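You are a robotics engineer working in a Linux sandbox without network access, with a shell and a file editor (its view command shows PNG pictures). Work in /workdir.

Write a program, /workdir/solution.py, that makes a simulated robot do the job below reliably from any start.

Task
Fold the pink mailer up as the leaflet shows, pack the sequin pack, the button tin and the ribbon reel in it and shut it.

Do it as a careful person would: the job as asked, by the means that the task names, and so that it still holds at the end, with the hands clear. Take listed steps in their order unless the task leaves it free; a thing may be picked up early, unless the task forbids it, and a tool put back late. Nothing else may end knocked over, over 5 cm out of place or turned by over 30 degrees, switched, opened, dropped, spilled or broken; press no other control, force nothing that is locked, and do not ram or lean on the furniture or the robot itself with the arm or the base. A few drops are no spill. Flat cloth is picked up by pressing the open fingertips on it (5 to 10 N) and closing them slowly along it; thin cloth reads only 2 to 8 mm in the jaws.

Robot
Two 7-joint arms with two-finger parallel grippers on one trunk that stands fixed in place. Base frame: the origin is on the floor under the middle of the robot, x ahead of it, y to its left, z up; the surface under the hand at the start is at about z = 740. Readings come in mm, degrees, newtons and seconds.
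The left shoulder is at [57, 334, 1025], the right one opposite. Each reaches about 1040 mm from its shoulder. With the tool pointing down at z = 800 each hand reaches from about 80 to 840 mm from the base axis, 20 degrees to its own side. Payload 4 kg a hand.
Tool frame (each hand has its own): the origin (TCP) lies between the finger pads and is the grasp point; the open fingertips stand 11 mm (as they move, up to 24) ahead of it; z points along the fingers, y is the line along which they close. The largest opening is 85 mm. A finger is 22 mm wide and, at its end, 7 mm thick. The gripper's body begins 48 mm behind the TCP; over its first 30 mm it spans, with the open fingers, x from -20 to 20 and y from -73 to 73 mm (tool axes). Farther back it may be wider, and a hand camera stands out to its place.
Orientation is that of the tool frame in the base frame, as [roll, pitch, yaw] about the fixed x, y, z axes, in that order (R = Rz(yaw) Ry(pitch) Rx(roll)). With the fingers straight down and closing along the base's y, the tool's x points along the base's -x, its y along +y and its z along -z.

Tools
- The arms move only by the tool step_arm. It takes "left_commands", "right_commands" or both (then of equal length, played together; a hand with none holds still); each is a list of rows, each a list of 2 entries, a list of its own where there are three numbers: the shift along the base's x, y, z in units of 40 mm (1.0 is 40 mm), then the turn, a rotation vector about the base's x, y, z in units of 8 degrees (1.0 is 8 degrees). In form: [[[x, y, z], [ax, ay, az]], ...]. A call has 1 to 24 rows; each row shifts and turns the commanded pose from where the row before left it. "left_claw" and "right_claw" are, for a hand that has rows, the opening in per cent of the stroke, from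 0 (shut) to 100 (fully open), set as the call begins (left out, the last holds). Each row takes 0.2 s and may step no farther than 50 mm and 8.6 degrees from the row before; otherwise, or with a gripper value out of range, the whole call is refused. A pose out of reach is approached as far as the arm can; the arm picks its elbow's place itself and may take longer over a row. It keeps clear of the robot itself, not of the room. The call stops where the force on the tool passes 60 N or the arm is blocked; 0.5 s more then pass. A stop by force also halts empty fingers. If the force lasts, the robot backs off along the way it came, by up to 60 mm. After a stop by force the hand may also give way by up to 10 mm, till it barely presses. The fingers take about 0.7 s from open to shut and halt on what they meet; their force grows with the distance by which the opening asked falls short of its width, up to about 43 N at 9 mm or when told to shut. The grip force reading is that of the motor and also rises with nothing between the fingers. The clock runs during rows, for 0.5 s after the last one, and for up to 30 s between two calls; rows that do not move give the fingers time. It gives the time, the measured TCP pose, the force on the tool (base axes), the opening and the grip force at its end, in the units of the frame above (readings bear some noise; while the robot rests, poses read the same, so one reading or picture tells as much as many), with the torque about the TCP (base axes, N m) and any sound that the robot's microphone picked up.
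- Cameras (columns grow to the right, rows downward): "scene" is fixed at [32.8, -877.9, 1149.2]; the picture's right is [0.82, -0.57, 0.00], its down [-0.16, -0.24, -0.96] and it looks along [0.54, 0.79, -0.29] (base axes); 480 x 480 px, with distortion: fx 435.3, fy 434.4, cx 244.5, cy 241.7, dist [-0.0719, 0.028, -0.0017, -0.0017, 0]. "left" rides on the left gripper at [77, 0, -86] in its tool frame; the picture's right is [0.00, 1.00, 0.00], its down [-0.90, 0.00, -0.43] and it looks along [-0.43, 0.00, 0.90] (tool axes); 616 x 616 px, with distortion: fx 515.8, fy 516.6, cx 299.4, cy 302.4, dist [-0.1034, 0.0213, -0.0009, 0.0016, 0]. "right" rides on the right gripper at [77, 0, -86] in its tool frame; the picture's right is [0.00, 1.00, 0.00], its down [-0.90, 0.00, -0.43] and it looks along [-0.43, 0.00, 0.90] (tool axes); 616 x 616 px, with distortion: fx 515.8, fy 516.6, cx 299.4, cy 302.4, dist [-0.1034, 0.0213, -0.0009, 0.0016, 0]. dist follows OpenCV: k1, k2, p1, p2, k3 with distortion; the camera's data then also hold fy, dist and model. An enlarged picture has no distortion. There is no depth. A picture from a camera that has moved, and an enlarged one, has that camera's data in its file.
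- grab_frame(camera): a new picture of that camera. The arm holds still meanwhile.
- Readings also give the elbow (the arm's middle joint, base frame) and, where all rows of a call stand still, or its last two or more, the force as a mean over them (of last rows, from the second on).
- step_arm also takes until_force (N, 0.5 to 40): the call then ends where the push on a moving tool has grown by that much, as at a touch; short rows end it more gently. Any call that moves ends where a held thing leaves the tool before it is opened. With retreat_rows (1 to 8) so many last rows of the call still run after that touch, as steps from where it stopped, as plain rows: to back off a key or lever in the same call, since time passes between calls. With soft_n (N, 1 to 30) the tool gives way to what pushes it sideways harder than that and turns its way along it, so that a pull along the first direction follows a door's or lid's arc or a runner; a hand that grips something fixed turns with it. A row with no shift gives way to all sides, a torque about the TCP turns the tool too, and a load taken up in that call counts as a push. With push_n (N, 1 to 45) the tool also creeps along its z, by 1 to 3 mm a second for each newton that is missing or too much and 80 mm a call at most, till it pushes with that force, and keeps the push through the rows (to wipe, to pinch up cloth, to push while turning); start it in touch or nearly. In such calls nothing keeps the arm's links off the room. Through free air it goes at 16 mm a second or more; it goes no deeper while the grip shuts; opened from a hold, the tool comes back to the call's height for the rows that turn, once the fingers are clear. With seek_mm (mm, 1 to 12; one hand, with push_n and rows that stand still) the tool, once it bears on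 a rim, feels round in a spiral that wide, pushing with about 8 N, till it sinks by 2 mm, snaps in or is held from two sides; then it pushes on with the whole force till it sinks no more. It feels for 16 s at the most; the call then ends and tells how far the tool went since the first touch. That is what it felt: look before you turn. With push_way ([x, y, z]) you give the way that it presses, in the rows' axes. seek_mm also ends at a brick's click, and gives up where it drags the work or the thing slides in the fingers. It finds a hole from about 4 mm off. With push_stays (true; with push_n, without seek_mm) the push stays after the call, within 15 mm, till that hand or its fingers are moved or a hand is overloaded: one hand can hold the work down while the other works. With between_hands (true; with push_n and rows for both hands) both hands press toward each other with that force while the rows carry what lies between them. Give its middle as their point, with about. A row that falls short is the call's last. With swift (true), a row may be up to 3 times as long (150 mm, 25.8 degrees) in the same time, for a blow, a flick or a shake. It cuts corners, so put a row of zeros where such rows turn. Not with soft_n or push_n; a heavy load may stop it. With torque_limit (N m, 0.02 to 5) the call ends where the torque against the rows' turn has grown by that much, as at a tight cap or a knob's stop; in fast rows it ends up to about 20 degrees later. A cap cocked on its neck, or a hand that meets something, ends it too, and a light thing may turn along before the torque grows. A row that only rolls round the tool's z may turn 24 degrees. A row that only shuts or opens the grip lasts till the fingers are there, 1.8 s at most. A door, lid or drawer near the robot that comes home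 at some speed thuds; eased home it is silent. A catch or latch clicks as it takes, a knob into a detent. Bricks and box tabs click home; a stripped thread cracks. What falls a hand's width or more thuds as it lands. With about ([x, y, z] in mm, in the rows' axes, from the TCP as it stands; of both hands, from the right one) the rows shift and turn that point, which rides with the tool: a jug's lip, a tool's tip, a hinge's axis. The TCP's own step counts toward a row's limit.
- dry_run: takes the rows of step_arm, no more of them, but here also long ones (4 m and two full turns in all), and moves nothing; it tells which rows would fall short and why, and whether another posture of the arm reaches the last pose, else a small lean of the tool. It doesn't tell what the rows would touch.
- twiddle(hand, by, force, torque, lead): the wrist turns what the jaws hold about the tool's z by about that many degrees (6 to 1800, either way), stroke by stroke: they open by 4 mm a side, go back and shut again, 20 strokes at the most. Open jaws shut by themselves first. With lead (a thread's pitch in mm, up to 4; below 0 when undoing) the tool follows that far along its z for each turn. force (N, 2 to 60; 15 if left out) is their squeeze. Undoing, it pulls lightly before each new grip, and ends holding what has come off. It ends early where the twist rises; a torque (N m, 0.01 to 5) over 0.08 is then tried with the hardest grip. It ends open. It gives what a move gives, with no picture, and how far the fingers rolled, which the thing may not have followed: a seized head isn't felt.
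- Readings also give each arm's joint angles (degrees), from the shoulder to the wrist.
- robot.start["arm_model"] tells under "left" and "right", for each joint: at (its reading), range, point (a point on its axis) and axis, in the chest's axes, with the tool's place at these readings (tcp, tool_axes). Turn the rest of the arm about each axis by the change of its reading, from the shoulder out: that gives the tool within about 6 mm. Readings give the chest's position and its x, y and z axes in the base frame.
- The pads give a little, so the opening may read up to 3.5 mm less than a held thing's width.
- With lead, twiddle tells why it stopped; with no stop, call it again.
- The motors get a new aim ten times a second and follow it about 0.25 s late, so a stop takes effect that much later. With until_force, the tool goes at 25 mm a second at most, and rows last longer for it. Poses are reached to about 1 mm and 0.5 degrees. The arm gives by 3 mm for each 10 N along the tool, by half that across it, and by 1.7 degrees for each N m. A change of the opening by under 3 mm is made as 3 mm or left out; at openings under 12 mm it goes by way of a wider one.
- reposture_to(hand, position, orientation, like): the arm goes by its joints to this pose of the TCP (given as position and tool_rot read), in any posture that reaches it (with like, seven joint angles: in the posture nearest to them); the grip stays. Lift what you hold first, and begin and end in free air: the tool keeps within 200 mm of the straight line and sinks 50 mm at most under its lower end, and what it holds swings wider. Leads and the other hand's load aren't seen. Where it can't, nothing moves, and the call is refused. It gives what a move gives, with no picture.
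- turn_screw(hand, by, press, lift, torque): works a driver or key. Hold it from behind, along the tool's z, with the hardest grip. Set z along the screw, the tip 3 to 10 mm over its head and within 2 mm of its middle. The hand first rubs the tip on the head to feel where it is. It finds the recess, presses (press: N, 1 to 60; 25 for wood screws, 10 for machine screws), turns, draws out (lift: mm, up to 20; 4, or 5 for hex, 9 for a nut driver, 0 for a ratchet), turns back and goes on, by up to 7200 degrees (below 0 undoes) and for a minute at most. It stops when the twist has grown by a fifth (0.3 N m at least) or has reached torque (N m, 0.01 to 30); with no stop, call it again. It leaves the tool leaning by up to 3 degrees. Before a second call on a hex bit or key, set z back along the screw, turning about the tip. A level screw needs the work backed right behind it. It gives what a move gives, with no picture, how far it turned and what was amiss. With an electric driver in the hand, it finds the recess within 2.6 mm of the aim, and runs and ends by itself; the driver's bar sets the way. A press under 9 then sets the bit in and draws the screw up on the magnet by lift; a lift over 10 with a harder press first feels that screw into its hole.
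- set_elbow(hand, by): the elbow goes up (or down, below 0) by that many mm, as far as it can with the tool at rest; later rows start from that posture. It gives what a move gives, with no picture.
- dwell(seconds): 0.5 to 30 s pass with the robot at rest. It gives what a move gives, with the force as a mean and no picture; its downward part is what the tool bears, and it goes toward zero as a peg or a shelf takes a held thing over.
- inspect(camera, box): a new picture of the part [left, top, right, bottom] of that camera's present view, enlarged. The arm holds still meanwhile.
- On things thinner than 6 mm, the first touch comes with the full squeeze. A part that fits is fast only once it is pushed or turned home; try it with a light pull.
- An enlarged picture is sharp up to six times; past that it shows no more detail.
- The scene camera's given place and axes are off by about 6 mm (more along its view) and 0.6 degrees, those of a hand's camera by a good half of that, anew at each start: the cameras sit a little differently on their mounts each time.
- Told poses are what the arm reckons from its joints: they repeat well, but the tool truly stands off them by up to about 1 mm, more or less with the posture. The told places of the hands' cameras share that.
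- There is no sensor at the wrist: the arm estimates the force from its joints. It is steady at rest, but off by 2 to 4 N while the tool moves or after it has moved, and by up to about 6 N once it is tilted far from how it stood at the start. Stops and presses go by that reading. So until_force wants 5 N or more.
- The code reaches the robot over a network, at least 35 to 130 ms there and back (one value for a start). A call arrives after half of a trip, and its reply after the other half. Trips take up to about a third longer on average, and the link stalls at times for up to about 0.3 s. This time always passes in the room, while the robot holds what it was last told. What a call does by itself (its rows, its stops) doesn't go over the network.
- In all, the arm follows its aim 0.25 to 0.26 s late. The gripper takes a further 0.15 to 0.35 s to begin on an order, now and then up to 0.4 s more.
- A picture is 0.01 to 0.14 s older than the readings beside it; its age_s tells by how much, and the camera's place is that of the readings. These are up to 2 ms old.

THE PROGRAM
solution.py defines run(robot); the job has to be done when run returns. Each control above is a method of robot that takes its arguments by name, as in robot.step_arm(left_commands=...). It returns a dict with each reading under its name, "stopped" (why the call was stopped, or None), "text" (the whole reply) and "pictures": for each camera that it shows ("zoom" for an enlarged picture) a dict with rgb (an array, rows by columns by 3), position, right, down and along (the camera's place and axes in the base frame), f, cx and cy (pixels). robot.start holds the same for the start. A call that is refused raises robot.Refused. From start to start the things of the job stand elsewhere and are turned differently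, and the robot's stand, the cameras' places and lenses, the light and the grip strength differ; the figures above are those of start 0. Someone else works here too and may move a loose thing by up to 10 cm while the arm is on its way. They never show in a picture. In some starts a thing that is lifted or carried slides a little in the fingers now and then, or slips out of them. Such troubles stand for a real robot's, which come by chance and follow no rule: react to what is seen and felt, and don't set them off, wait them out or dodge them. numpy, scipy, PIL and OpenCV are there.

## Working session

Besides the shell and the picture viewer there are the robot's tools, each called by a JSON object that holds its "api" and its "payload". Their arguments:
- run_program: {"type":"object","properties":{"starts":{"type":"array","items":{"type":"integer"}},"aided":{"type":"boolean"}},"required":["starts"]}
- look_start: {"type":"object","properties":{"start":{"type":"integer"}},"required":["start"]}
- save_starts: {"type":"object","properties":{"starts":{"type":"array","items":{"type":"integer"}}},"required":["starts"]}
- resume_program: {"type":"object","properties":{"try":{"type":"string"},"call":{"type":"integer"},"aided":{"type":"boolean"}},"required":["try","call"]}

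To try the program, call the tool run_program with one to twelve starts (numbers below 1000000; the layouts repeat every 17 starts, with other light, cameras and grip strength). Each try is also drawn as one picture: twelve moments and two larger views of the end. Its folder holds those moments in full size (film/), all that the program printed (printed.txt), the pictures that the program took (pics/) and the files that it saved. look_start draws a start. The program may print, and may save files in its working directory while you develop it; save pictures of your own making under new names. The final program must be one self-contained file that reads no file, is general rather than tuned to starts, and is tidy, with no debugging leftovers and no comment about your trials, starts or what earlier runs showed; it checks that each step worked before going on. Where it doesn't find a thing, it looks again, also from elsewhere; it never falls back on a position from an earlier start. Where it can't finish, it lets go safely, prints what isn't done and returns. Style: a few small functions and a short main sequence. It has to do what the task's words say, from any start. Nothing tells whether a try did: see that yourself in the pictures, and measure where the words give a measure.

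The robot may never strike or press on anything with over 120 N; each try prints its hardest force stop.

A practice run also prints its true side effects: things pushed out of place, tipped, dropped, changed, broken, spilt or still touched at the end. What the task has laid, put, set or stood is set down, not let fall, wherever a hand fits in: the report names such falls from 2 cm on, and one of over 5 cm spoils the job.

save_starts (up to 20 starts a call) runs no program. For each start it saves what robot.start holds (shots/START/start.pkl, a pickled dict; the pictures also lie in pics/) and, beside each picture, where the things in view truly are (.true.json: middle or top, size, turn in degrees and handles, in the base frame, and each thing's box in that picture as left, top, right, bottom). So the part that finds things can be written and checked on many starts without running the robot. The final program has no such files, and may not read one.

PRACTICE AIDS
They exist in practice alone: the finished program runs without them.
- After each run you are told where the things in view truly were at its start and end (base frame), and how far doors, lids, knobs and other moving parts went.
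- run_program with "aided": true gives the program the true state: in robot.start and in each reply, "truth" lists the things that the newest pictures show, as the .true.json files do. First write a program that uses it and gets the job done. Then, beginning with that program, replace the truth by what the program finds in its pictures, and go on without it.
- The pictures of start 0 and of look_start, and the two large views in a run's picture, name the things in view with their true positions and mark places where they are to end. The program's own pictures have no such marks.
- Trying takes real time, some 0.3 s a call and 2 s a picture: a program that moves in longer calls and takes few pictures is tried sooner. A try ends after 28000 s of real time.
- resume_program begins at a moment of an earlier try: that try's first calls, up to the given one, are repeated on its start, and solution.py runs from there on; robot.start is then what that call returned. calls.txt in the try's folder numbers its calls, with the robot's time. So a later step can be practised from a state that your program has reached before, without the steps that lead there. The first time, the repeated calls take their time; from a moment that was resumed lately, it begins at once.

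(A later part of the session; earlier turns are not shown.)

```bash
cd /workdir && cat dev/t7.py dev/hooks.py dev/build.sh
```

```text
def tl(spy,box,tag):
    if 'pink mailer' in spy.fresh:
        e=box.place-spy.place(); e[2]=(e[2]+180)%360-180; A=spy.angles()
        log('  SEEN',fmt(box.place),'err',fmt(e,1),*[f"{short(n)}={box.angles[n]:.0f}/{A[n]:.0f}" for n in A if n in tag or 'pink mailer '+[k for k,v in TRUE.items() if v==n][0] in spy.fresh and abs(box.angles[n]-A[n])>8])
def items(spy,box):
    inv=np.linalg.inv(box.pose); return ' '.join(f"{n}:{fmt(apply(inv,spy.truth[n]['centre']))} y{spy.truth[n]['yaw']:.0f} t{spy.truth[n]['tilt']}" for n in ITEMS if n in spy.truth)
def look(arms,box,side,*c):
    try: real_look(arms,box,side,*c)
    finally:
        if 'pink mailer' in arms.robot.truth: arms.robot.save(); tl(arms.robot,box,c)
def stage(spy,name): log('STAGE',name,spy.n)
def run(robot):
    spy=Spy(robot); arms=Arms(spy)
    bench=Bench(arms); box=spy.box=bench.box; tl(spy,box,'')
    goal=working_place(bench); log('goal',goal,bench.places)
    import pickle; pickle.dump((bench.room,arms.mounts,bench.places),open('bench.pkl','wb'))
    make_room(arms,bench,goal); stage(spy,'room'); log(bench.places)
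    square_up(arms,bench,goal); stage(spy,'square')
    raise_front(arms,box); look(arms,box,RIGHT,'front'); stage(spy,'front')
    raise_back(arms,box); look(arms,box,LEFT,'back','left wing'); stage(spy,'back')
    pin_floor(arms,box,RIGHT); look(arms,box,LEFT); fold_ears(arms,box,LEFT); look(arms,box,LEFT,'left front ear','left back ear'); unpin(arms,box,RIGHT); stage(spy,'earsL')
    pin_floor(arms,box,LEFT); look(arms,box,RIGHT); fold_ears(arms,box,RIGHT); look(arms,box,RIGHT,'right front ear','right back ear'); stage(spy,'earsR')
    raise_side(arms,box,RIGHT); look(arms,box,RIGHT,'right outer'); stage(spy,'raiseR')
    hold_ears(arms,box,LEFT); look(arms,box,RIGHT); stage(spy,'hold'); roll_side(arms,box,RIGHT); lock_side(arms,box,RIGHT); stage(spy,'lockR')
    box.angles.update({'right outer':90,'right top':90,'right inner':90,'right front ear':90,'right back ear':90,'front':89,'back':89})
    arms.move(LEFT,at_ears(box,LEFT,96,9),width=34,least=4); arms.move(LEFT,shift(z=100)@arms.here(LEFT)); rest(arms,box,LEFT,0); look(arms,box,LEFT)
    raise_side(arms,box,LEFT); look(arms,box,LEFT,'left outer'); stage(spy,'raiseL'); roll_side(arms,box,LEFT); lock_side(arms,box,LEFT); stage(spy,'lockL')
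    box.angles.update({'left outer':90,'left top':90,'left inner':90,'left front ear':90,'left back ear':90})
    for s in NAME: arms.move(s, astride(box, s, 100, 11, 0, 10), width=30, least=4); rest(arms,box,s)
    look(arms,box,LEFT); look(arms,box,RIGHT); stage(spy,'tray')
    for item in ITEMS:
        s=put_in(arms,bench,item)
        if item=='button tin': nudge_tin(arms,box,s)
        leave_tray(arms,box,s); look(arms,box,s); log(items(spy,box)); stage(spy,item)
        bench.places[item]=np.array([*apply(box.pose,(*BERTHS[item][:2],0))[:2],box.place[2]])
    S=LEFT
    clamp_wall(arms,box,-S); look(arms,box,S)
    crease_tuck(arms,box,S); rest(arms,box,S,0); look(arms,box,S,'tuck'); stage(spy,'tuck')
    fold_wing(arms,box,S); rest(arms,box,S,0); look(arms,box,S,NAME[S]+' wing'); stage(spy,'wing1')
    pin_wall(arms,box,S); arms.grip(-S,32); rest(arms,box,-S,90); look(arms,box,-S); stage(spy,'swap')
    fold_wing(arms,box,-S); rest(arms,box,-S,0); look(arms,box,-S,NAME[-S]+' wing'); stage(spy,'wing2')
    lower_lid(arms,box,-S); stage(spy,'lid'); box.angles.update(lid=90,tuck=90)
    arms.wait(3); unpin(arms,box,-S); unpin(arms,box,S); look(arms,box,S,'lid'); log(items(spy,box))
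# ================= dev hooks
LOG=open('log.txt','w')
def log(*a):
    print(*a,file=LOG); LOG.flush()
def fmt(v,d=0): return ",".join(f"{x:.{d}f}" for x in v)
np.set_printoptions(suppress=True,precision=1,linewidth=200)
TRUE={'front wall':'front','back wall':'back','lid':'lid','tuck flap':'tuck'}
for _n in ('left','right'):
    TRUE.update({f'{_n} wall top':f'{_n} top',f'{_n} inner wall':f'{_n} inner',f'{_n} outer wall':f'{_n} outer',f'{_n} lid wing':f'{_n} wing',f'{_n} front ear':f'{_n} front ear',f'{_n} back ear':f'{_n} back ear'})
def short(n): return {'front':'F','back':'B','lid':'lid','tuck':'tuck'}.get(n) or n[0].upper()+''.join(w[0] for w in n.split()[1:])
class Spy:
    """wraps the robot: logs calls with the truth"""
    def __init__(s,robot):
        s.robot=robot; s.start=robot.start; s.truth={}; s.fresh={}; s.box=None; s.n=0; s.quiet=False; s.last={}; s.note(robot.start); s.scene=robot.start.get('pictures',{}).get('scene'); s.films=set(); s.film=None
    def note(s,r):
        s.fresh={t['name']:t for t in r.get('truth',[])}; s.truth.update(s.fresh)
    def angles(s):
        return {v:s.truth['pink mailer '+k]['now'] for k,v in TRUE.items() if 'pink mailer '+k in s.truth}
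    def place(s):
        m=s.truth['pink mailer']; x,y,yaw=*m['centre'][:2],m['yaw']
        P=[];Q=[]
        for k,p in (('left outer wall',(-98.2,0)),('right outer wall',(98.2,0)),('front wall',(0,-59)),('back wall',(0,59))):
            t=s.fresh.get('pink mailer '+k)
            if t: P.append(p); Q.append(t['pivot'][:2])
        P.append((0,0));Q.append((x,y))
        def res(v): return np.r_[(apply(shift(v[0],v[1])@turn(z=v[2]),np.c_[P,np.zeros(len(P))])[:,:2]-Q).ravel(),(v[2]-yaw)]
        return least_squares(res,[x,y,yaw]).x
    def state(s):
        out=[]
        m=s.fresh.get('pink mailer')
        if m:
            v=(*m['centre'],m['yaw'],m['tilt'])
            if v!=s.last.get('M'): out.append('M'+fmt(v)); s.last['M']=v
        for k,v in TRUE.items():
            t=s.fresh.get('pink mailer '+k)
            if t and abs(t['now']-s.last.get(v,0))>=1: out.append(f"{short(v)}={t['now']:.0f}"); s.last[v]=t['now']
        return ' '.join(out)
    def __getattr__(s,name):
        f=getattr(s.robot,name)
        def call(**kw):
            import sys
            r=f(**kw); s.n+=1; s.note(r); s.reply=r
            fr=sys._getframe(1)
            while fr.f_code.co_name in ('move','move_both','wait','grip','settle','<listcomp>'): fr=fr.f_back
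            tag=f"{s.n} {fr.f_code.co_name}"
            if 'left_position' in r and name not in('grab_frame','inspect'):
                inv=np.linalg.inv(s.box.pose) if s.box else np.eye(4); hs=[]
                for h in ('left','right'):
                    F=np.array(r[h+'_force'])
                    key=np.r_[r[h+'_position'],F/3]; moved=np.abs(key-s.last.get(h,key+9)).max()>2
                    if h+'_commands' in kw or kw.get('hand')==h or moved:
                        s.last[h]=key
                        R=Rotation.from_euler('xyz',r[h+'_tool_rot'],degrees=True).as_matrix(); w=r[h+'_gripper_width']
                        hs.append(f"{h[0]}({fmt(apply(inv,r[h+'_position']+R[:,2]*tip_reach(min(max(w,0),85))))}) F{fmt(inv[:3,:3]@F)}"+(f" w{w:.1f}" if h+'_claw' in kw else ''))
                ex=[l[:160] for l in r['text'].split('\n') if not l.startswith(('left_','right_','time','chest','left joints','right joints','stops so far'))]
                st=s.state()
                if not s.quiet or ex or st: log(tag,f"t{r['time']:.0f}",*hs,st,*ex)
                if s.film and s.film(fr.f_code.co_name,s.n): s.zoom()
            return r
        return call
    def save(s):
        import pickle
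        pickle.dump(dict(place=s.place(),fresh=s.fresh,angles=s.angles(),pic=s.reply['pictures'],reading={k:v for k,v in s.reply.items() if k not in('pictures','truth')}),open(f'look{s.n:03d}.pkl','wb')); log(s.n,'look',s.state())
    def zoom(s,P=(0,0,60),half=190):
        p=s.scene or SCENE
        P=apply(s.box.pose,P); q=P-p['position']; z=q@p['along']; c=np.array([p['f']*(q@p['right'])/z+p['cx'],p['f']*(q@p['down'])/z+p['cy']])
        h=max(half*p['f']/z,40); c=np.clip(c,h,480-h)
        s.note(s.robot.inspect(camera='scene',box=[int(c[0]-h),int(c[1]-h),int(c[0]+h),int(c[1]+h)])); s.n+=1
        st=s.state()
        if st: log(s.n,'zoom',st)
def true_look(arms,box,side=None,*a,**k):
    spy=arms.robot
    if not spy.truth: return
    if side: spy.grab_frame(camera=NAME[side]); spy.save()
    box.place[:]=spy.place(); box.angles.update(spy.angles())
def begin(robot,state=None):
    import pickle,os
    global SCENE
    spy=Spy(robot)
    s=int(os.getcwd().split('start')[-1]) if 'start' in os.getcwd() else 15
    if spy.scene is None:
        SCENE=pickle.load(open(f'/workdir/shots/{s%17}/start.pkl','rb'))['pictures']['scene']
    arms=Arms(spy)
    for sd in NAME:
        fz=arms.read(sd,'force')[2]
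        if fz>15: arms.goal[sd]=shift(z=-18)@arms.goal[sd]
    box=Mailer(*(spy.place() if 'pink mailer' in spy.truth else getattr(robot,'place',(530,0,-90)))); spy.box=box
    return spy,arms,box
real_look=look
#!/bin/bash
# build.sh test-file : sources + hooks + test
cd /workdir; cat src/[0-8]*.py dev/hooks.py "$1" > solution.py
```

```bash
cd /workdir && cat src/20_sight.py
```

```text
# ---------------------------------------------------------------- seeing

# Ranges of log(red / green), log(blue / green) and log(brightness), all against the grey of the table.
COLOURS = {
    "table": ((-0.1, -0.1, -0.8), (0.13, 0.1, 0.42)),
    "fingers": ((-3, -3, -9), (3, 3, -0.75)),
    "mailer": ((0.19, -0.18, -0.75), (1.2, 0.2, 3)),
    "sequin pack": ((-0.1, -9, -1.2), (0.33, -0.6, 3)),
    "button tin": ((-3, -0.25, -1.6), (-0.12, 0.4, 3)),
    "ribbon reel": ((0.05, 0.36, -1.2), (1.2, 3, 3)),
}
SHOWN = 616
ROUND = np.array([(np.cos(angle), np.sin(angle)) for angle in np.radians(range(0, 360, 10))])
# For each item, its width between the fingers and points round the part of it that has its colour.
ITEMS = {
    "sequin pack": (75, [(x, y, z) for x in (-37.5, 37.5) for y in (-20, 20) for z in (0, 16)]),
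    "button tin": (51, [(x, y, z) for x, y in 25.5 * ROUND for z in (0, 17)]),
    "ribbon reel": (52, [(x, y, 17) for x, y in 23.3 * ROUND]),
}
CELL = 5
GRID = np.dstack([*np.mgrid[150:1000:CELL, -750:750:CELL], np.full((170, 300), TABLE_Z)])


def closed(mask, size=7):
    return cv2.morphologyEx(mask, cv2.MORPH_CLOSE, cv2.getStructuringElement(cv2.MORPH_ELLIPSE, (size, size)))


def signed_distance(mask):
    """Pixels from the edge of a mask, below zero inside it."""
    inside, outside = (cv2.distanceTransform(np.uint8(m), cv2.DIST_L2, cv2.DIST_MASK_PRECISE) for m in (mask > 0, mask == 0))
    return np.where(mask, 0.5 - inside, outside - 0.5)


def sample(image, pixels, beyond=0.0):
    return ndimage.map_coordinates(image, np.moveaxis(pixels, -1, 0)[::-1], order=1, cval=beyond, output=float)


class Picture:
    """A picture of a hand's camera, freed of distortion and sorted by colour."""

    def __init__(self, data, mount):
        self.lens = np.array([[data["f"], 0, data["cx"]], [0, data["fy"], data["cy"]], [0, 0, 1]])
        self.told = shift(*data["position"])
        self.told[:3, :3] = np.column_stack([data["right"], data["down"], data["along"]])
        self.mount = mount
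        rgb = cv2.undistort(np.float32(data["rgb"]), self.lens, np.array(data["dist"], float))
        red, green, blue = cv2.split(np.log(cv2.GaussianBlur(rgb, (0, 0), 1) + 4))
        tint = np.dstack([red - green, blue - green, np.maximum(red, np.maximum(green, blue))])
        grey = (np.abs(tint[..., 0] - 0.05) < 0.16) & (np.abs(tint[..., 1] + 0.08) < 0.16) & (tint[..., 2] > 3.8)
        tint -= np.median(tint[grey], axis=0) if grey.any() else (0.05, -0.08, 4.6)
        self.masks = {name: cv2.inRange(tint, *span) // 255 for name, span in COLOURS.items()}
        self.masks["table"] &= cv2.morphologyEx(tint[..., 2], cv2.MORPH_GRADIENT, np.ones((5, 5))) < 0.13
        self.masks["mailer"] = closed(cv2.medianBlur(self.masks["mailer"], 3))
        self.from_pink = signed_distance(self.masks["mailer"])
        self.votes = np.where(self.masks["mailer"], 1, self.masks["fingers"] - 1.0)

    @property
    def camera(self):
        return self.told @ shift(*self.mount[:3]) @ turn(*self.mount[3:])

    def project(self, points):
        camera = self.camera
        seen = (points - camera[:3, 3]) @ camera[:3, :3] @ self.lens.T
        return seen[..., :2] / np.maximum(seen[..., 2:], 1)


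def spread(corners, spacing):
    """Points along a closed outline."""
    return np.vstack([np.linspace(a, b, int(np.hypot(*np.subtract(a, b)) / spacing) + 2)[1:]
                      for a, b in zip(corners, np.roll(corners, -1, axis=0))])


def faces(box, picture):
    """Takes each panel's face that the camera sees from the plane of the blank to the base frame."""
    eye, poses = picture.camera[:3, 3], {name: box.panel(name) for name in PANELS}
    return {name: pose @ shift(z=CARD * ((eye - pose[:3, 3]) @ pose[:3, 2] > CARD / 2)) for name, pose in poses.items()}


def flat(points):
    return np.column_stack([points, np.zeros(len(points))])


def silhouette(box, picture):
    mask = np.zeros_like(picture.masks["mailer"])
    for name, face in faces(box, picture).items():
        corners = picture.project(apply(face, flat(PANELS[name][3])))
        cv2.fillConvexPoly(mask, np.int32(16 * corners), 1, shift=4)
    return closed(mask)


def contour(box, picture):
    """For each panel, the points of its edges that should lie on the pink outline in this picture."""
    depth = -signed_distance(silhouette(box, picture))
    unhidden = 1.0 - cv2.dilate(cv2.medianBlur(picture.masks["fingers"], 9), np.ones((9, 9)))
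    points = {}
    for name, face in faces(box, picture).items():
        edge = flat(spread(PANELS[name][3], 5))
        pixels = picture.project(apply(face, edge))
        edge = edge[(sample(depth, pixels, 9) < 1.5) & (sample(unhidden, pixels) > 0.5) & (np.abs(pixels - SHOWN / 2).max(1) < SHOWN / 2 - 10)]
        points[name] = apply(np.linalg.inv(box.panel(name)) @ face, edge)
    return points


def fit_mailer(box, pictures, free=(), mounts=()):
    """Fits the mailer's place, some of its angles and, if given, the cameras' mounts to the pink outlines.

    Returns the share of the outlines that then lies where it should.
    """
    start = np.concatenate([box.place, [box.angles[name] for name in free], *mounts])
    doubt = np.concatenate([(20, 20, 10), [4] * len(free), *[(2, 2, 3, 0.2, 0.2, 0.2)] * len(mounts)])

    def misses(values):
        box.place[:], angles, *parts = np.split(values, [3, *range(3 + len(free), len(values), 6)])
        box.angles.update(zip(free, angles))
        for mount, part in zip(mounts, parts):
            mount[:] = part
        poses = {name: box.panel(name) for name in PANELS}
        return np.concatenate([sample(picture.from_pink, picture.project(np.vstack([apply(poses[n], p) for n, p in points.items()])), 50)
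                               for picture, points in zip(pictures, contours)])

    def cost(change):
        return np.append(scale * np.arctan(misses(start + change) / scale), change / doubt)
    change = 0 * start
    for scale in (10, 4, 1.5):
        contours = [contour(box, picture) for picture in pictures]
        change = least_squares(cost, change, x_scale=doubt, max_nfev=15).x
        left = np.abs(misses(start + change))
    return np.sum(left < 2.5) / max(len(left), 60)


def search_mailer(box, pictures, reach, swing):
    """Tries places all round the present one, and keeps that which puts most of the card on pink."""
    points = []
    for name, (*_, outline) in PANELS.items():
        middle = np.mean(outline, axis=0)
        inner = middle + 0.8 * (spread(outline, 60) - middle)
        points.append(apply(np.linalg.inv(box.pose) @ box.panel(name), flat(inner)))
    points = np.vstack(points)
    for reach, swing, step in ((reach, swing, 20), (24, 8, 6)):
        moves = flat(np.mgrid[-reach:reach + 1:step, -reach:reach + 1:step].reshape(2, -1).T)
        best = []
        for yaw in np.arange(-swing, swing + 1, step * 0.4):
            placed = apply(box.pose @ turn(z=yaw), points) + moves[:, None]
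            score = sum(sample(picture.votes, picture.project(placed)).sum(1) for picture in pictures)
            best.append((score.max(), *moves[score.argmax(), :2], yaw))
        box.place += max(best)[1:]


def scan_crease(box, picture, name):
    """Tries all angles of a crease, and keeps that which covers the pink best. Where many do, the expected one wins."""
    expected, scores = box.angles[name], {}
    for box.angles[name] in (expected, *range(-10, 121, 5)):
        scores[box.angles[name]] = np.sum(picture.votes * silhouette(box, picture)) - 6 * abs(box.angles[name] - expected)
    box.angles[name] = max(scores, key=scores.get)


def look(arms, box, side, *creases):
    """Finds the mailer again with the camera of a resting hand, and measures these creases."""
    free = list(dict.fromkeys([*creases, *(name for name in ("front", "back") if box.angles[name] > 45)]))
    for height in (0, 120, 220):
        if height:
            arms.move(side, shift(z=height) @ resting(box, side))
        picture, before = arms.picture(side), (box.place.copy(), dict(box.angles))
        for searching in (False, True):
            if searching:
                search_mailer(box, [picture], 140, 48)
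            fit_mailer(box, [picture])
            for name in creases:
                scan_crease(box, picture, name)
            if fit_mailer(box, [picture], free) > 0.7:
                return
            box.place[:], box.angles = before[0], dict(before[1])
    raise Failed("the mailer can't be made out")


def standing(x, y, yaw=0.0):
    return shift(x, y, TABLE_Z) @ turn(z=yaw)


def find_item(item, pictures):
    """The place (x, y, yaw) at which the item best fills a patch of its colour, or None."""
    found = []
    for picture in pictures:
        camera = picture.camera
        for patch in cv2.findContours(closed(picture.masks[item], 3), cv2.RETR_EXTERNAL, cv2.CHAIN_APPROX_SIMPLE)[0]:
            ray = camera[:3, :3] @ np.linalg.solve(picture.lens, (*patch.mean(axis=(0, 1)), 1))
            if cv2.contourArea(patch) < 500 or ray[2] > -0.3:
                continue
            depth = (TABLE_Z - camera[2, 3]) / ray[2]

            def misses(place):
                pixels = picture.project(apply(standing(*place), ITEMS[item][1]))
                return ((pixels @ ROUND.T).max(0) - (patch[:, 0] @ ROUND.T).max(0)) * depth / picture.lens[0, 0]
            for yaw in (0, 60, 120):
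                fit = least_squares(misses, (*(camera[:2, 3] + depth * ray[:2]), yaw), loss="soft_l1", max_nfev=30)
                found.append((np.abs(fit.fun).mean(), *fit.x))
    return np.array(min(found)[1:]) if found and min(found)[0] < 3 else None


def map_table(box, pictures):
    """For each cell of the grid, how far it lies from the table's edges and from things that are not part of the job."""
    bare = np.zeros(GRID.shape[:2], bool)
    for picture in pictures:
        ours = np.max([silhouette(box, picture), *(picture.masks[item] for item in ITEMS)], axis=0)
        plain = cv2.erode(picture.masks["table"] | cv2.dilate(ours, np.ones((33, 33))), np.ones((5, 5)))
        bare |= ndimage.binary_opening(sample(plain, picture.project(GRID)) > 0.5, np.ones((11, 11)))
    return -signed_distance(ndimage.binary_fill_holes(bare)) * CELL
```

```bash
cd /workdir && cat src/25_room.py; cat dev/chk.py dev/leaf.py; ls runs | tail -8; ls runs/028_start4 | head -40
```

```text
# ---------------------------------------------------------------- the table and the three things

SHOULDER = {LEFT: (57, 334), RIGHT: (57, -334)}
SURVEY_JOINTS = (-30, 18, -62, 82, 10, 89, 143)
# Balls (x, y, z, radius) that fill the open hand: fingers, knuckles, body, camera and wrist.
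HAND = np.array([(0, -46, -8, 11), (0, 46, -8, 11), (0, -58, -42, 18), (0, 58, -42, 18), (-10, 0, -105, 46),
                 (80, 0, -112, 24), (40, 0, -160, 50), (0, 0, -230, 46)])


def overview(side, x=520, y=330, z=1170, lean=25, camera=UP):
    return aim((x, -side * y, z), (0, -side * np.tan(np.radians(lean)), 1), camera)


class Bench:
    """What the cameras show of the table: the mailer, the three things and the room that is free."""

    def __init__(self, arms):
        self.box, self.places, pictures = Mailer(520, 0, 0), {}, []
        for view in ((390, 165, 1130, 6, np.array([-1.0, 0, 0])), (), (500, 200, 990, 45)):
            arms.move_both({side: [overview(side, *view)] for side in NAME}, dict.fromkeys(NAME, 85))
            for side in NAME:
                if not pictures:
                    arms.settle(side, SURVEY_JOINTS)
            pictures += [arms.picture(side) for side in NAME]
        search_mailer(self.box, pictures, 260, 180)
        fit_mailer(self.box, pictures)
        if fit_mailer(self.box, pictures, mounts=list(arms.mounts.values())) < 0.7:
            raise Failed("the flat mailer can't be made out")
        self.room = map_table(self.box, pictures)
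        for item in ITEMS:
            self.places[item] = find_item(item, pictures)
            if self.places[item] is None:
                self.seek(arms, item)

    def room_at(self, points):
        return sample(self.room, (points[..., 1::-1] - GRID[0, 0, 1::-1]) / CELL, -50)

    def seek(self, arms, item):
        """Looks for an item from high up, at one place after another."""
        for x, y in ((520, 330), (400, 130), (600, 130), (400, 480)):
            for side in NAME:
                arms.move(side, shift(z=100) @ arms.here(side), overview(side, x, y), width=85)
                self.places[item] = find_item(item, [arms.picture(side)])
                arms.move(side, overview(side))
                if self.places[item] is not None:
                    return
        raise Failed(f"the {item} can't be found")

    def clearance(self, pose, item):
        """How far the open hand stays from everything but this item."""
        solid = [apply(self.box.panel(name), flat(spread(panel[3], 15))) for name, panel in PANELS.items()]
        solid += [apply(standing(*place), ITEMS[other][1]) for other, place in self.places.items() if other != item]
        centres = apply(pose, HAND[:, :3])
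        apart = np.linalg.norm(centres[:, None] - np.vstack(solid), axis=2).min(1)
        return np.min(np.minimum(apart, self.room_at(centres) + 0.35 * (centres[:, 2] - TABLE_Z)) - HAND[:, 3])


def over(x, y, yaw, z, tilt):
    """The hand over a place on the table. Its camera points toward yaw, and it leans that way by tilt."""
    return standing(x, y, yaw) @ shift(z=z) @ turn(y=tilt) @ aim((0, 0, 0), UP, np.array([1.0, 0, 0]))


def plan_grasp(bench, item, tilt):
    """The hand for an item, and the yaw at which that hand has most room."""
    x, y, yaw = bench.places[item]
    side = LEFT if y > 40 else RIGHT
    yaws = [(yaw - 90 - 170) % 180 + 170] if item == "sequin pack" else range(180, 321, 10)
    if side == RIGHT:
        yaws = [(yaw - 90 - 10) % 180 + 10] if item == "sequin pack" else range(180, 39, -10)
    return side, max(yaws, key=lambda yaw: min(bench.clearance(over(x, y, yaw, 6, tilt), item), 20))


def pick_up(arms, bench, item, tilt):
    """Takes an item by its sides, after a look from close by. Returns the hand that holds it."""
    width = ITEMS[item][0]
    for _ in range(6):
        place = bench.places[item]
        side, yaw = plan_grasp(bench, item, tilt)
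        arms.move(side, over(*place[:2], yaw, 150, tilt), over(*place[:2], yaw, 60, tilt), width=85)
        bench.places[item] = find_item(item, [arms.picture(side)])
        if bench.places[item] is None:
            bench.seek(arms, item)
        elif np.hypot(*(bench.places[item] - place)[:2]) < 12 and plan_grasp(bench, item, tilt)[0] == side:
            place, yaw = bench.places[item], plan_grasp(bench, item, tilt)[1]
            arms.move(side, over(*place[:2], yaw, 30, tilt))
            if arms.move(side, over(*place[:2], yaw, 7, tilt), step=12, until_force=12) and abs(arms.grip(side, width - 7) - width + 1) < 3.5:
                return side
            arms.grip(side, 85)
        arms.move(side, shift(z=110) @ arms.here(side))
    raise Failed(f"the {item} can't be picked up")


def carry(arms, side, item, *path, **options):
    """Moves a hand that holds an item. True if it still has it at the end."""
    arms.move(side, *path, **options)
    return arms.opening(side) > ITEMS[item][0] - 5


def set_down(arms, side, item, pose):
    """Lowers an item till it stands, lets go and lifts the hand."""
    arms.move(side, shift(z=-5) @ pose, step=8, until_force=6)
    arms.grip(side, min(ITEMS[item][0] + 8, 85))
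    arms.move(side, arms.here(side) @ shift(z=-30), step=15)


# ---------------------------------------------------------------- making room

MIDDLE = shift(0, 51)
NOTCH = np.array([149.5, 60.3])
HULL = flat([(side * x, y) for side in NAME for x, y in ((0, -135), (95, -121), (149, -105), (231, -53), (231, 53), (141, 211), (77, 290))[::side]])


def working_place(bench):
    """The place nearest to the best one for the arms at which the blank lies free, with its lid away from the robot."""
    places = sorted(np.mgrid[475:560:10, 115:200:10].reshape(2, -1).T, key=lambda place: np.hypot(*(place - (475, 115))))
    return np.array([*max(places, key=lambda place: min(bench.room_at(apply(standing(*place, -90), HULL)).min(), 15)), -90])


def way_to(bench, goal):
    """Poses of the blank on its way to a place. It slides before it turns much, and swerves where the room is tight."""
    start, end = (pose @ MIDDLE for pose in (bench.box.pose, standing(*goal)))
    slide, angle = (end - start)[:3, 3], (goal[2] - bench.box.place[2] + 180) % 360 - 180

    def way(swerve):
        return [shift(*slide * min(1, 1.6 * part)) @ shift(y=swerve * np.sin(np.pi * part) ** 2) @ start
                @ turn(z=angle * part ** 1.5) @ np.linalg.inv(MIDDLE)
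                for part in np.linspace(0, 1, int((np.linalg.norm(slide) + swerve) / 14 + abs(angle) / 5) + 2)]

    def room(poses):
        points = np.vstack([apply(pose, HULL) for pose in poses[len(poses) // 4:]])
        return min(bench.room_at(points[points[:, 0] > 480]).min(), 8)
    return max(map(way, (0, 30, 60)), key=room)


def make_room(arms, bench, goal):
    """Sets those items aside that lie where the blank or the fingers have to go."""
    def distance_from(poses):
        covered = np.zeros(GRID.shape[:2], np.uint8)
        for pose in poses:
            cv2.fillPoly(covered, [np.int32((apply(pose, HULL)[:, 1::-1] - GRID[0, 0, 1::-1]) / CELL)], 1)
        return signed_distance(covered) * CELL
    aside = np.minimum(distance_from(way_to(bench, goal)) - 10, distance_from([standing(*goal)]) - 35)
    for item in ITEMS:
        radius = ITEMS[item][0] * 0.57
        for _ in range(4):
            away = np.linalg.norm(GRID[..., :2] - bench.places[item][:2], axis=2)
            if aside.flat[away.argmin()] > radius:
                break
            side = pick_up(arms, bench, item, 0)
            margins = [aside - radius - 15, bench.room - radius - 20, 580 - np.linalg.norm(GRID[..., :2] - SHOULDER[side], axis=2), GRID[..., 0] - 320]
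            margins += [np.linalg.norm(GRID[..., :2] - place[:2], axis=2) - 110 for other, place in bench.places.items() if other != item]
            x, y, _ = GRID.reshape(-1, 3)[np.argmax(np.minimum(np.min(margins, axis=0), 0) * 20 - away)]
            yaw = 180 - side * 45
            if carry(arms, side, item, shift(z=24) @ arms.here(side), over(x, y, yaw, 31, 0), over(x, y, yaw, 14, 0), step=30):
                set_down(arms, side, item, over(x, y, yaw, 7, 0))
                bench.places[item] = np.array([x, y, yaw + 90])
            else:
                bench.seek(arms, item)
            arms.move(side, shift(z=120) @ arms.here(side), width=85)


def in_notch(pose, side, notch, z, play):
    """The hand with its shut fingertips in a corner between an ear and a side flap. Far out, it leans toward the robot."""
    far = apply(pose, (*notch * NOTCH, 0))[0] - 500
    hand = aim((0, 0, 0), (-np.clip(far / 900, -0.15, 0.22), 0, 1), np.array([0, side, 0.0]))
    size = np.max(FINGERTIP[:8] @ hand[:3, :3].T @ pose[:3, :2] * -notch, axis=0)
    return shift(*apply(pose, (*notch * (NOTCH + size + play), z))) @ hand


def slide_blank(arms, bench, goal):
    """Takes the blank between two fingertips in opposite corners, and leads it toward the goal as far as the arms can."""
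    def within_reach(pose, notches):
        hands = {side: in_notch(pose, side, notches[side], 0, 0) for side in NAME}
        return hands[LEFT][1, 3] > hands[RIGHT][1, 3] - 30 and all(
            bench.room_at(hand[None, :3, 3]) > 15 and 300 < np.hypot(*(apply(hand, (0, 0, -330))[:2] - SHOULDER[side])) < 705
            for side, hand in hands.items())
    grips = [{side: side * np.array(corner) for side in NAME} for corner in ((1, 1), (1, -1), (-1, 1), (-1, -1))]
    whole = way_to(bench, goal)
    way, notches = max(((list(takewhile(lambda pose: within_reach(pose, grip), whole)), grip) for grip in grips), key=lambda stroke: len(stroke[0]))
    if len(way) < 2:
        raise Failed("the blank lies where the hands can't turn it")

    def paths(*stations):
        return {side: [in_notch(pose, side, notches[side], z, play) for pose, z, play in stations] for side in NAME}
    arms.move_both(paths((way[0], 150, 7), (way[0], 15, 7)), dict.fromkeys(NAME, 0))
    arms.move_both(paths((way[0], -1.5, 7), *[(pose, -1.5, 1.5) for pose in way], (way[-1], -1.5, 5)), step=20)
    arms.move_both(paths((way[-1], 20, 5), (way[-1], 150, 5)))
    bench.box.place[:] = *way[-1][:2, 3], np.degrees(np.arctan2(way[-1][1, 0], way[-1][0, 0]))


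def square_up(arms, bench, goal):
    """Brings the blank to the working place."""
    for _ in range(7):
        rest(arms, bench.box, LEFT, 0)
        look(arms, bench.box, LEFT)
        x, y, yaw = bench.box.place - goal
        if np.hypot(x, y) < 12 and abs((yaw + 180) % 360 - 180) < 4:
            return rest(arms, bench.box, RIGHT, 0)
        slide_blank(arms, bench, goal)
    raise Failed("the blank doesn't go to the working place")
import sys,glob; sys.path.insert(0,'/workdir/dev'); import geo, numpy as np
exec(''.join(open(f).read() for f in sorted(glob.glob('/workdir/src/[0-8]*.py'))))
def sh(n): return {'front':'F','back':'B','lid':'lid','tuck':'tuck','floor':'floor'}.get(n) or n[0].upper()+''.join(w[0] for w in n.split()[1:])
def mk(**a):
    b=Mailer(0,0,0); inv={sh(n):n for n in PANELS}
    for k,v in a.items(): b.angles[inv[k]]=v
    return b
def H(pose,w):
    t=shift(z=-TABLE_Z)@pose@shift(z=-tip_reach(w)); return t[:3,3],t[:3,:3],w
def chk(tag,b,pose,w,changed={},lim=6,other=None):
    ang={sh(n):v for n,v in {**b.angles,**changed}.items()}
    best={}
    for k,n,d in geo.clear(*H(pose,w),ang,lim):
        key=(k.rstrip('+-').replace('fing','pad'),n); best[key]=min(best.get(key,99),d)
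    print(tag,np.round(pose[:3,3]-[0,0,740]),' '.join(f'{k}/{n}:{d:.0f}' for (k,n),d in best.items()),'' if other is None else f'gap {geo.gap(H(pose,w),other):.0f}')
"""offline: leaflet clearance of a whole run, for all layouts"""
import sys,os,glob,pickle,numpy as np; sys.path.insert(0,'/workdir/dev'); import geo,fake
from layouts import truth
def leaflets():
    L={}
    for s in range(17):
        T=truth(s); f=f'/workdir/runs/027_start{s}/survey.pkl'
        if os.path.exists(f): T.update(pickle.load(open(f,'rb'))['truth'])
        if 'leaflet' in T: L[s]=(*T['leaflet']['centre'][:2],T['leaflet']['yaw'])
    for s,(x,y,a) in {6:(591,-121,-90),9:(691,-59,-80),4:(750,-158,-90),2:(735,-121,-90),13:(717,-207,-95)}.items():
        r=np.radians(a); L.setdefault(s,(x+210*np.cos(r)-96*np.sin(r),y+210*np.sin(r)+96*np.cos(r),a))
    return dict(sorted(L.items()))
def dist(P,l):
    r=np.radians(l[2]); q=P-[l[0],l[1],740]; u=q[:,0]*np.cos(r)+q[:,1]*np.sin(r); v=-q[:,0]*np.sin(r)+q[:,1]*np.cos(r)
    a=np.abs(u)-210; b=np.maximum((np.abs(v)-96.5)*0.94+q[:,2]*0.342,q[:,2]-265)
    return np.where((a>0)|(b>0),np.hypot(np.maximum(a,0),np.maximum(b,0)),np.maximum(a,b))
def points(st,h):
    p,R,w=st[h]; return np.vstack(list(geo.hand(w).values()))[::12]@R.T+p
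if __name__=='__main__':
  L=leaflets(); os.makedirs('/tmp/off',exist_ok=True); os.chdir('/tmp/off')
  for place in eval(sys.argv[1]):
    g={}; exec(compile(open('/workdir/solution.py').read(),'solution','exec'),g)
    if len(place)>3: g['SHUT']=place[3]
    r=fake.Fake(15,place[:3]); r.gaps=False
    init=g['Spy'].__init__
    def quiet(s,robot): init(s,robot); s.quiet=True; s.zoom=lambda *a,**k:None
    g['Spy'].__init__=quiet
    g['run'](r); print('==',place,'time',round(r.t))
    import re; notes={}
    for l in open('log.txt'):
        for k,v in re.findall(r'((?:left|right) \w+)=(-?\d+)',l):
            key=l.split()[1]+':'+k[0]+k.split()[1]; notes[key]=(max if 'SHORT' in k or 'fast' in k else min)(notes.get(key,int(v)),int(v))
    print('  ',' '.join(f'{k}={v}' for k,v in notes.items()))
    best={}
    for st in r.trace[12:]:
        if 'right' in st['moving']:
            P=points(st,'right')
            for s,l in L.items():
                d=dist(P,l).min()
                if d<best.get(s,(60,))[0]: best[s]=(d,st['fn'])
    print('  ',' '.join(f'{s}:{d:.0f}({fn})' for s,(d,fn) in sorted(best.items())))
027_start4
027_start5
027_start7
027_start8
028_start1
028_start15
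028_start4
028_start8
bench.pkl
calls.txt
film
film.png
log.txt
look035.pkl
look042.pkl
look048.pkl
look065.pkl
look068.pkl
look095.pkl
look098.pkl
look112.pkl
look119.pkl
look133.pkl
look146.pkl
look149.pkl
look154.pkl
look158.pkl
look172.pkl
look185.pkl
look202.pkl
look207.pkl
pics
printed.txt
solution.py
```

View /workdir/start0/pics/000_scene.png

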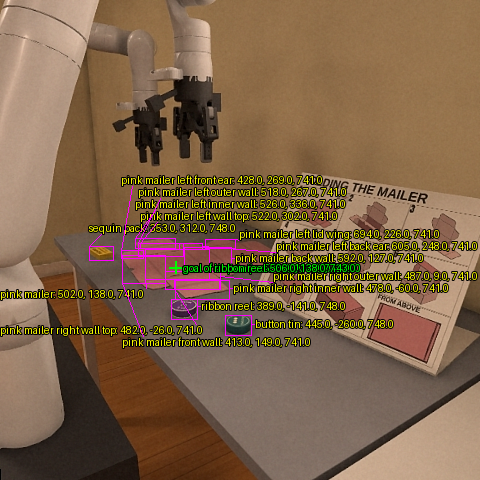

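```bash
cd /workdir/runs && awk '$1>=116 && $1<=207 || /SEEN|STAGE/' 028_start4/log.txt | sed -n '/STAGE earsL/,$p' | cut -c1-210 | grep -v " rest " | head -90
```

```text
STAGE earsL 116
117 pin t232 l(-10,-2,20) F-1,-1,2 w0.0 
118 pin t234 l(-10,-2,2) F-5,-8,34 
119 look 
  SEEN 541,119,-88 err 0.4,1.3,-0.1 Rfe=0/-9
120 fold_ears t238 r(165,-88,46) F-1,-0,2 w0.0 
121 fold_ears t241 r(68,-25,19) F2,1,2 F=85 Rfe=142
122 fold_ears t246 
123 fold_ears t248 r(121,-22,15) F-1,1,2 F=82 Rfe=81
124 fold_ears t249 r(169,-14,66) F-2,-1,0 
125 fold_ears t251 r(162,76,42) F-1,0,1 w0.0 
126 fold_ears t255 r(66,26,19) F0,-0,-0 Rbe=140
127 fold_ears t260 B=78
128 fold_ears t262 r(124,24,15) F-0,-0,1 Rbe=80
129 fold_ears t263 r(170,5,64) F-4,-0,0 
133 look 
  SEEN 542,119,-88 err 0.2,1.6,-0.2 Rfe=82/81 Rbe=84/80
STAGE earsR 133
134 pry t270 r(254,0,22) F-0,-0,-1 w19.2 M542,117,741,-88,0
135 pry t272 r(247,0,1) F0,-2,4 
136 pry t273 r(242,0,1) F13,-1,7 
137 pry t274 r(241,0,10) F10,-0,0 Rt=4 Ri=4
138 pry t276 r(232,2,9) F6,2,3 M542,118,741,-88,0 Rt=10 Ri=9
139 pry t278 r(213,0,32) F0,-0,1 Rt=12 Ri=11 Ro=16
140 raise_side t281 r(109,0,48) F0,-1,-0 M542,119,741,-88,0 F=81 B=76 Rt=8 Ri=3 Ro=90 Rfe=90 Rbe=90
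141 raise_side t284 
142 raise_side t285 r(230,-0,50) F-1,0,0 Ro=46 Rfe=81 Rbe=80
146 look 
  SEEN 542,121,-88 err 0.5,2.0,-0.2 Ro=51/46
STAGE raiseR 146
147 hold_ears t291 l(-10,-3,20) F-0,-0,0 M541,119,741,-88,0
148 hold_ears t293 l(-100,6,90) F1,-2,1 w34.0 
149 look 
  SEEN 541,121,-88 err 0.2,1.9,-0.1
150 draw_ears t295 l(-98,6,23) F-2,-2,1 
151 draw_ears t298 l(-96,5,22) F-2,-3,0 w3.3 M540,119,742,-88,0 Lfe=88 Lbe=88
152 draw_ears t300 l(-95,6,9) F-3,-7,24 M543,119,742,-87,0 F=92 B=89 Lfe=89 Lbe=89
153 hold_ears t302 l(-96,4,9) F-2,-1,-1 w15.9 M543,119,741,-87,0 F=85 B=82 Lfe=80 Lbe=81
154 look 
  SEEN 543,121,-87 err 0.0,1.8,-0.1
155 draw_ears t303 l(-98,5,13) F-1,-1,-1 
156 draw_ears t305 l(-96,5,12) F-1,-1,0 w3.3 M543,121,742,-87,0 Lfe=89 Lbe=89
157 draw_ears t307 l(-96,4,7) F-2,-8,21 F=90 B=87
158 look 
  SEEN 543,123,-87 err -0.5,1.6,0.1
STAGE hold 158
159 roll_side t311 r(220,-5,53) F-0,0,1 w48.1 Ro=41
160 roll_side t314 r(89,-5,72) F4,-1,2 M543,121,743,-87,1 Lo=1 Rt=21 Ri=10 Ro=90 Rfe=90 Rbe=90
161 roll_side t317 r(79,-4,38) F5,-1,11 M543,121,741,-87,0 Lo=0 Rt=99 Ri=12
162 roll_side t318 r(84,-3,23) F3,-2,14 w49.2 Ri=48
163 roll_side t319 r(89,-4,20) F-1,0,11 w49.6 M544,121,741,-87,0 Ri=59
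164 lock_side t320 r(86,-4,20) F-11,7,5 w48.5 M543,119,741,-87,0 Rt=98 Ri=63 Ro=89
165 lock_side t321 r(86,-5,20) F-8,1,8 
166 lock_side t323 r(88,-4,6) F-6,-2,14 
STAGE lockR 166
167 run t324 l(-96,4,9) F-1,-1,-0 w34.0 M543,119,742,-87,0 Lfe=80 Lbe=80
168 run t327 l(-95,5,109) F-2,-2,1 
172 look 
  SEEN 543,120,-87 err 0.3,1.0,0.3 Rt=90/98 Ri=90/63
173 pry t336 l(-254,-1,20) F-1,-2,1 w20.0 M543,119,741,-87,0
174 pry t337 l(-246,-1,-1) F-3,-1,5 M543,118,741,-87,0
175 pry t338 l(-237,-1,-0) F-10,-1,4 r(89,-3,5) F1,-3,14 M544,115,741,-87,0
176 pry t339 l(-236,-2,10) F-9,0,-0 Lt=3 Li=3 Lo=2
177 pry t342 l(-231,1,9) F-5,1,6 M545,114,741,-87,0 Lt=5 Li=4 Lo=4
178 pry t344 l(-212,-0,32) F-2,-0,1 F=88 Lt=12 Li=10 Lo=15
179 raise_side t347 l(-109,-0,47) F-4,0,-1 r(88,-3,4) F4,1,12 M547,111,741,-87,0 Lt=8 Li=2 Lo=83 Lfe=89 Lbe=89 Rt=93 Ri=68 Ro=90
180 raise_side t349 M546,111,741,-87,0
181 raise_side t351 l(-230,-1,50) F-1,0,1 B=86 Lo=42
185 look 
  SEEN 547,112,-87 err 0.6,0.6,0.2 Lo=47/42 Ri=90/68
STAGE raiseL 185
186 roll_side t360 l(-221,-5,54) F-3,-0,3 w48.1 
187 roll_side t364 l(-90,-4,72) F-6,-1,2 Lt=24 Li=12 Lo=90 Lfe=90 Lbe=90
188 roll_side t366 l(-78,-5,31) F-0,-1,4 Lt=98 Li=35
189 roll_side t367 l(-85,-5,13) F1,-2,2 w37.7 Li=56
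190 roll_side t369 l(-90,-5,11) F2,-1,3 w34.4 M546,113,741,-87,0 Lt=94 Li=67
191 lock_side t370 l(-97,-5,11) F-4,-2,4 w9.2 r(82,-6,3) F1,-1,0 M545,114,742,-87,0 F=87 Lt=70 Li=110 Rt=91 Ri=71 stopped in row 2 (left hand): the held thing left the tool; the commanded pose is now the measur
192 lock_side t371 l(-96,-5,11) F-5,-3,3 M545,113,742,-87,0 Rt=89 Ri=74
193 lock_side t373 l(-96,-5,10) F-11,-11,38 Lt=77 Li=103
STAGE lockL 193
194 run t375 l(-90,-6,10) F-1,0,-2 w30.0 M545,116,741,-87,0 Lt=79 Li=100 Rt=90 Ro=89
198 run t384 r(94,-6,14) F-2,-1,2 w52.5 M546,100,747,-87,3
202 look 
  SEEN 587,-180,-173 err 10.3,-68.0,0.0 Lt=90/79 Li=90/100 Rt=90/57 Ri=90/42 Ro=90/50 Rbe=90/81
204 look t394 r(40,206,356) F-1,-1,-1 
206 look t396 r(40,206,455) F1,-0,0 
207 look 
  SEEN 587,-180,-173 err 7.3,-44.7,0.1 Ri=90/42
```

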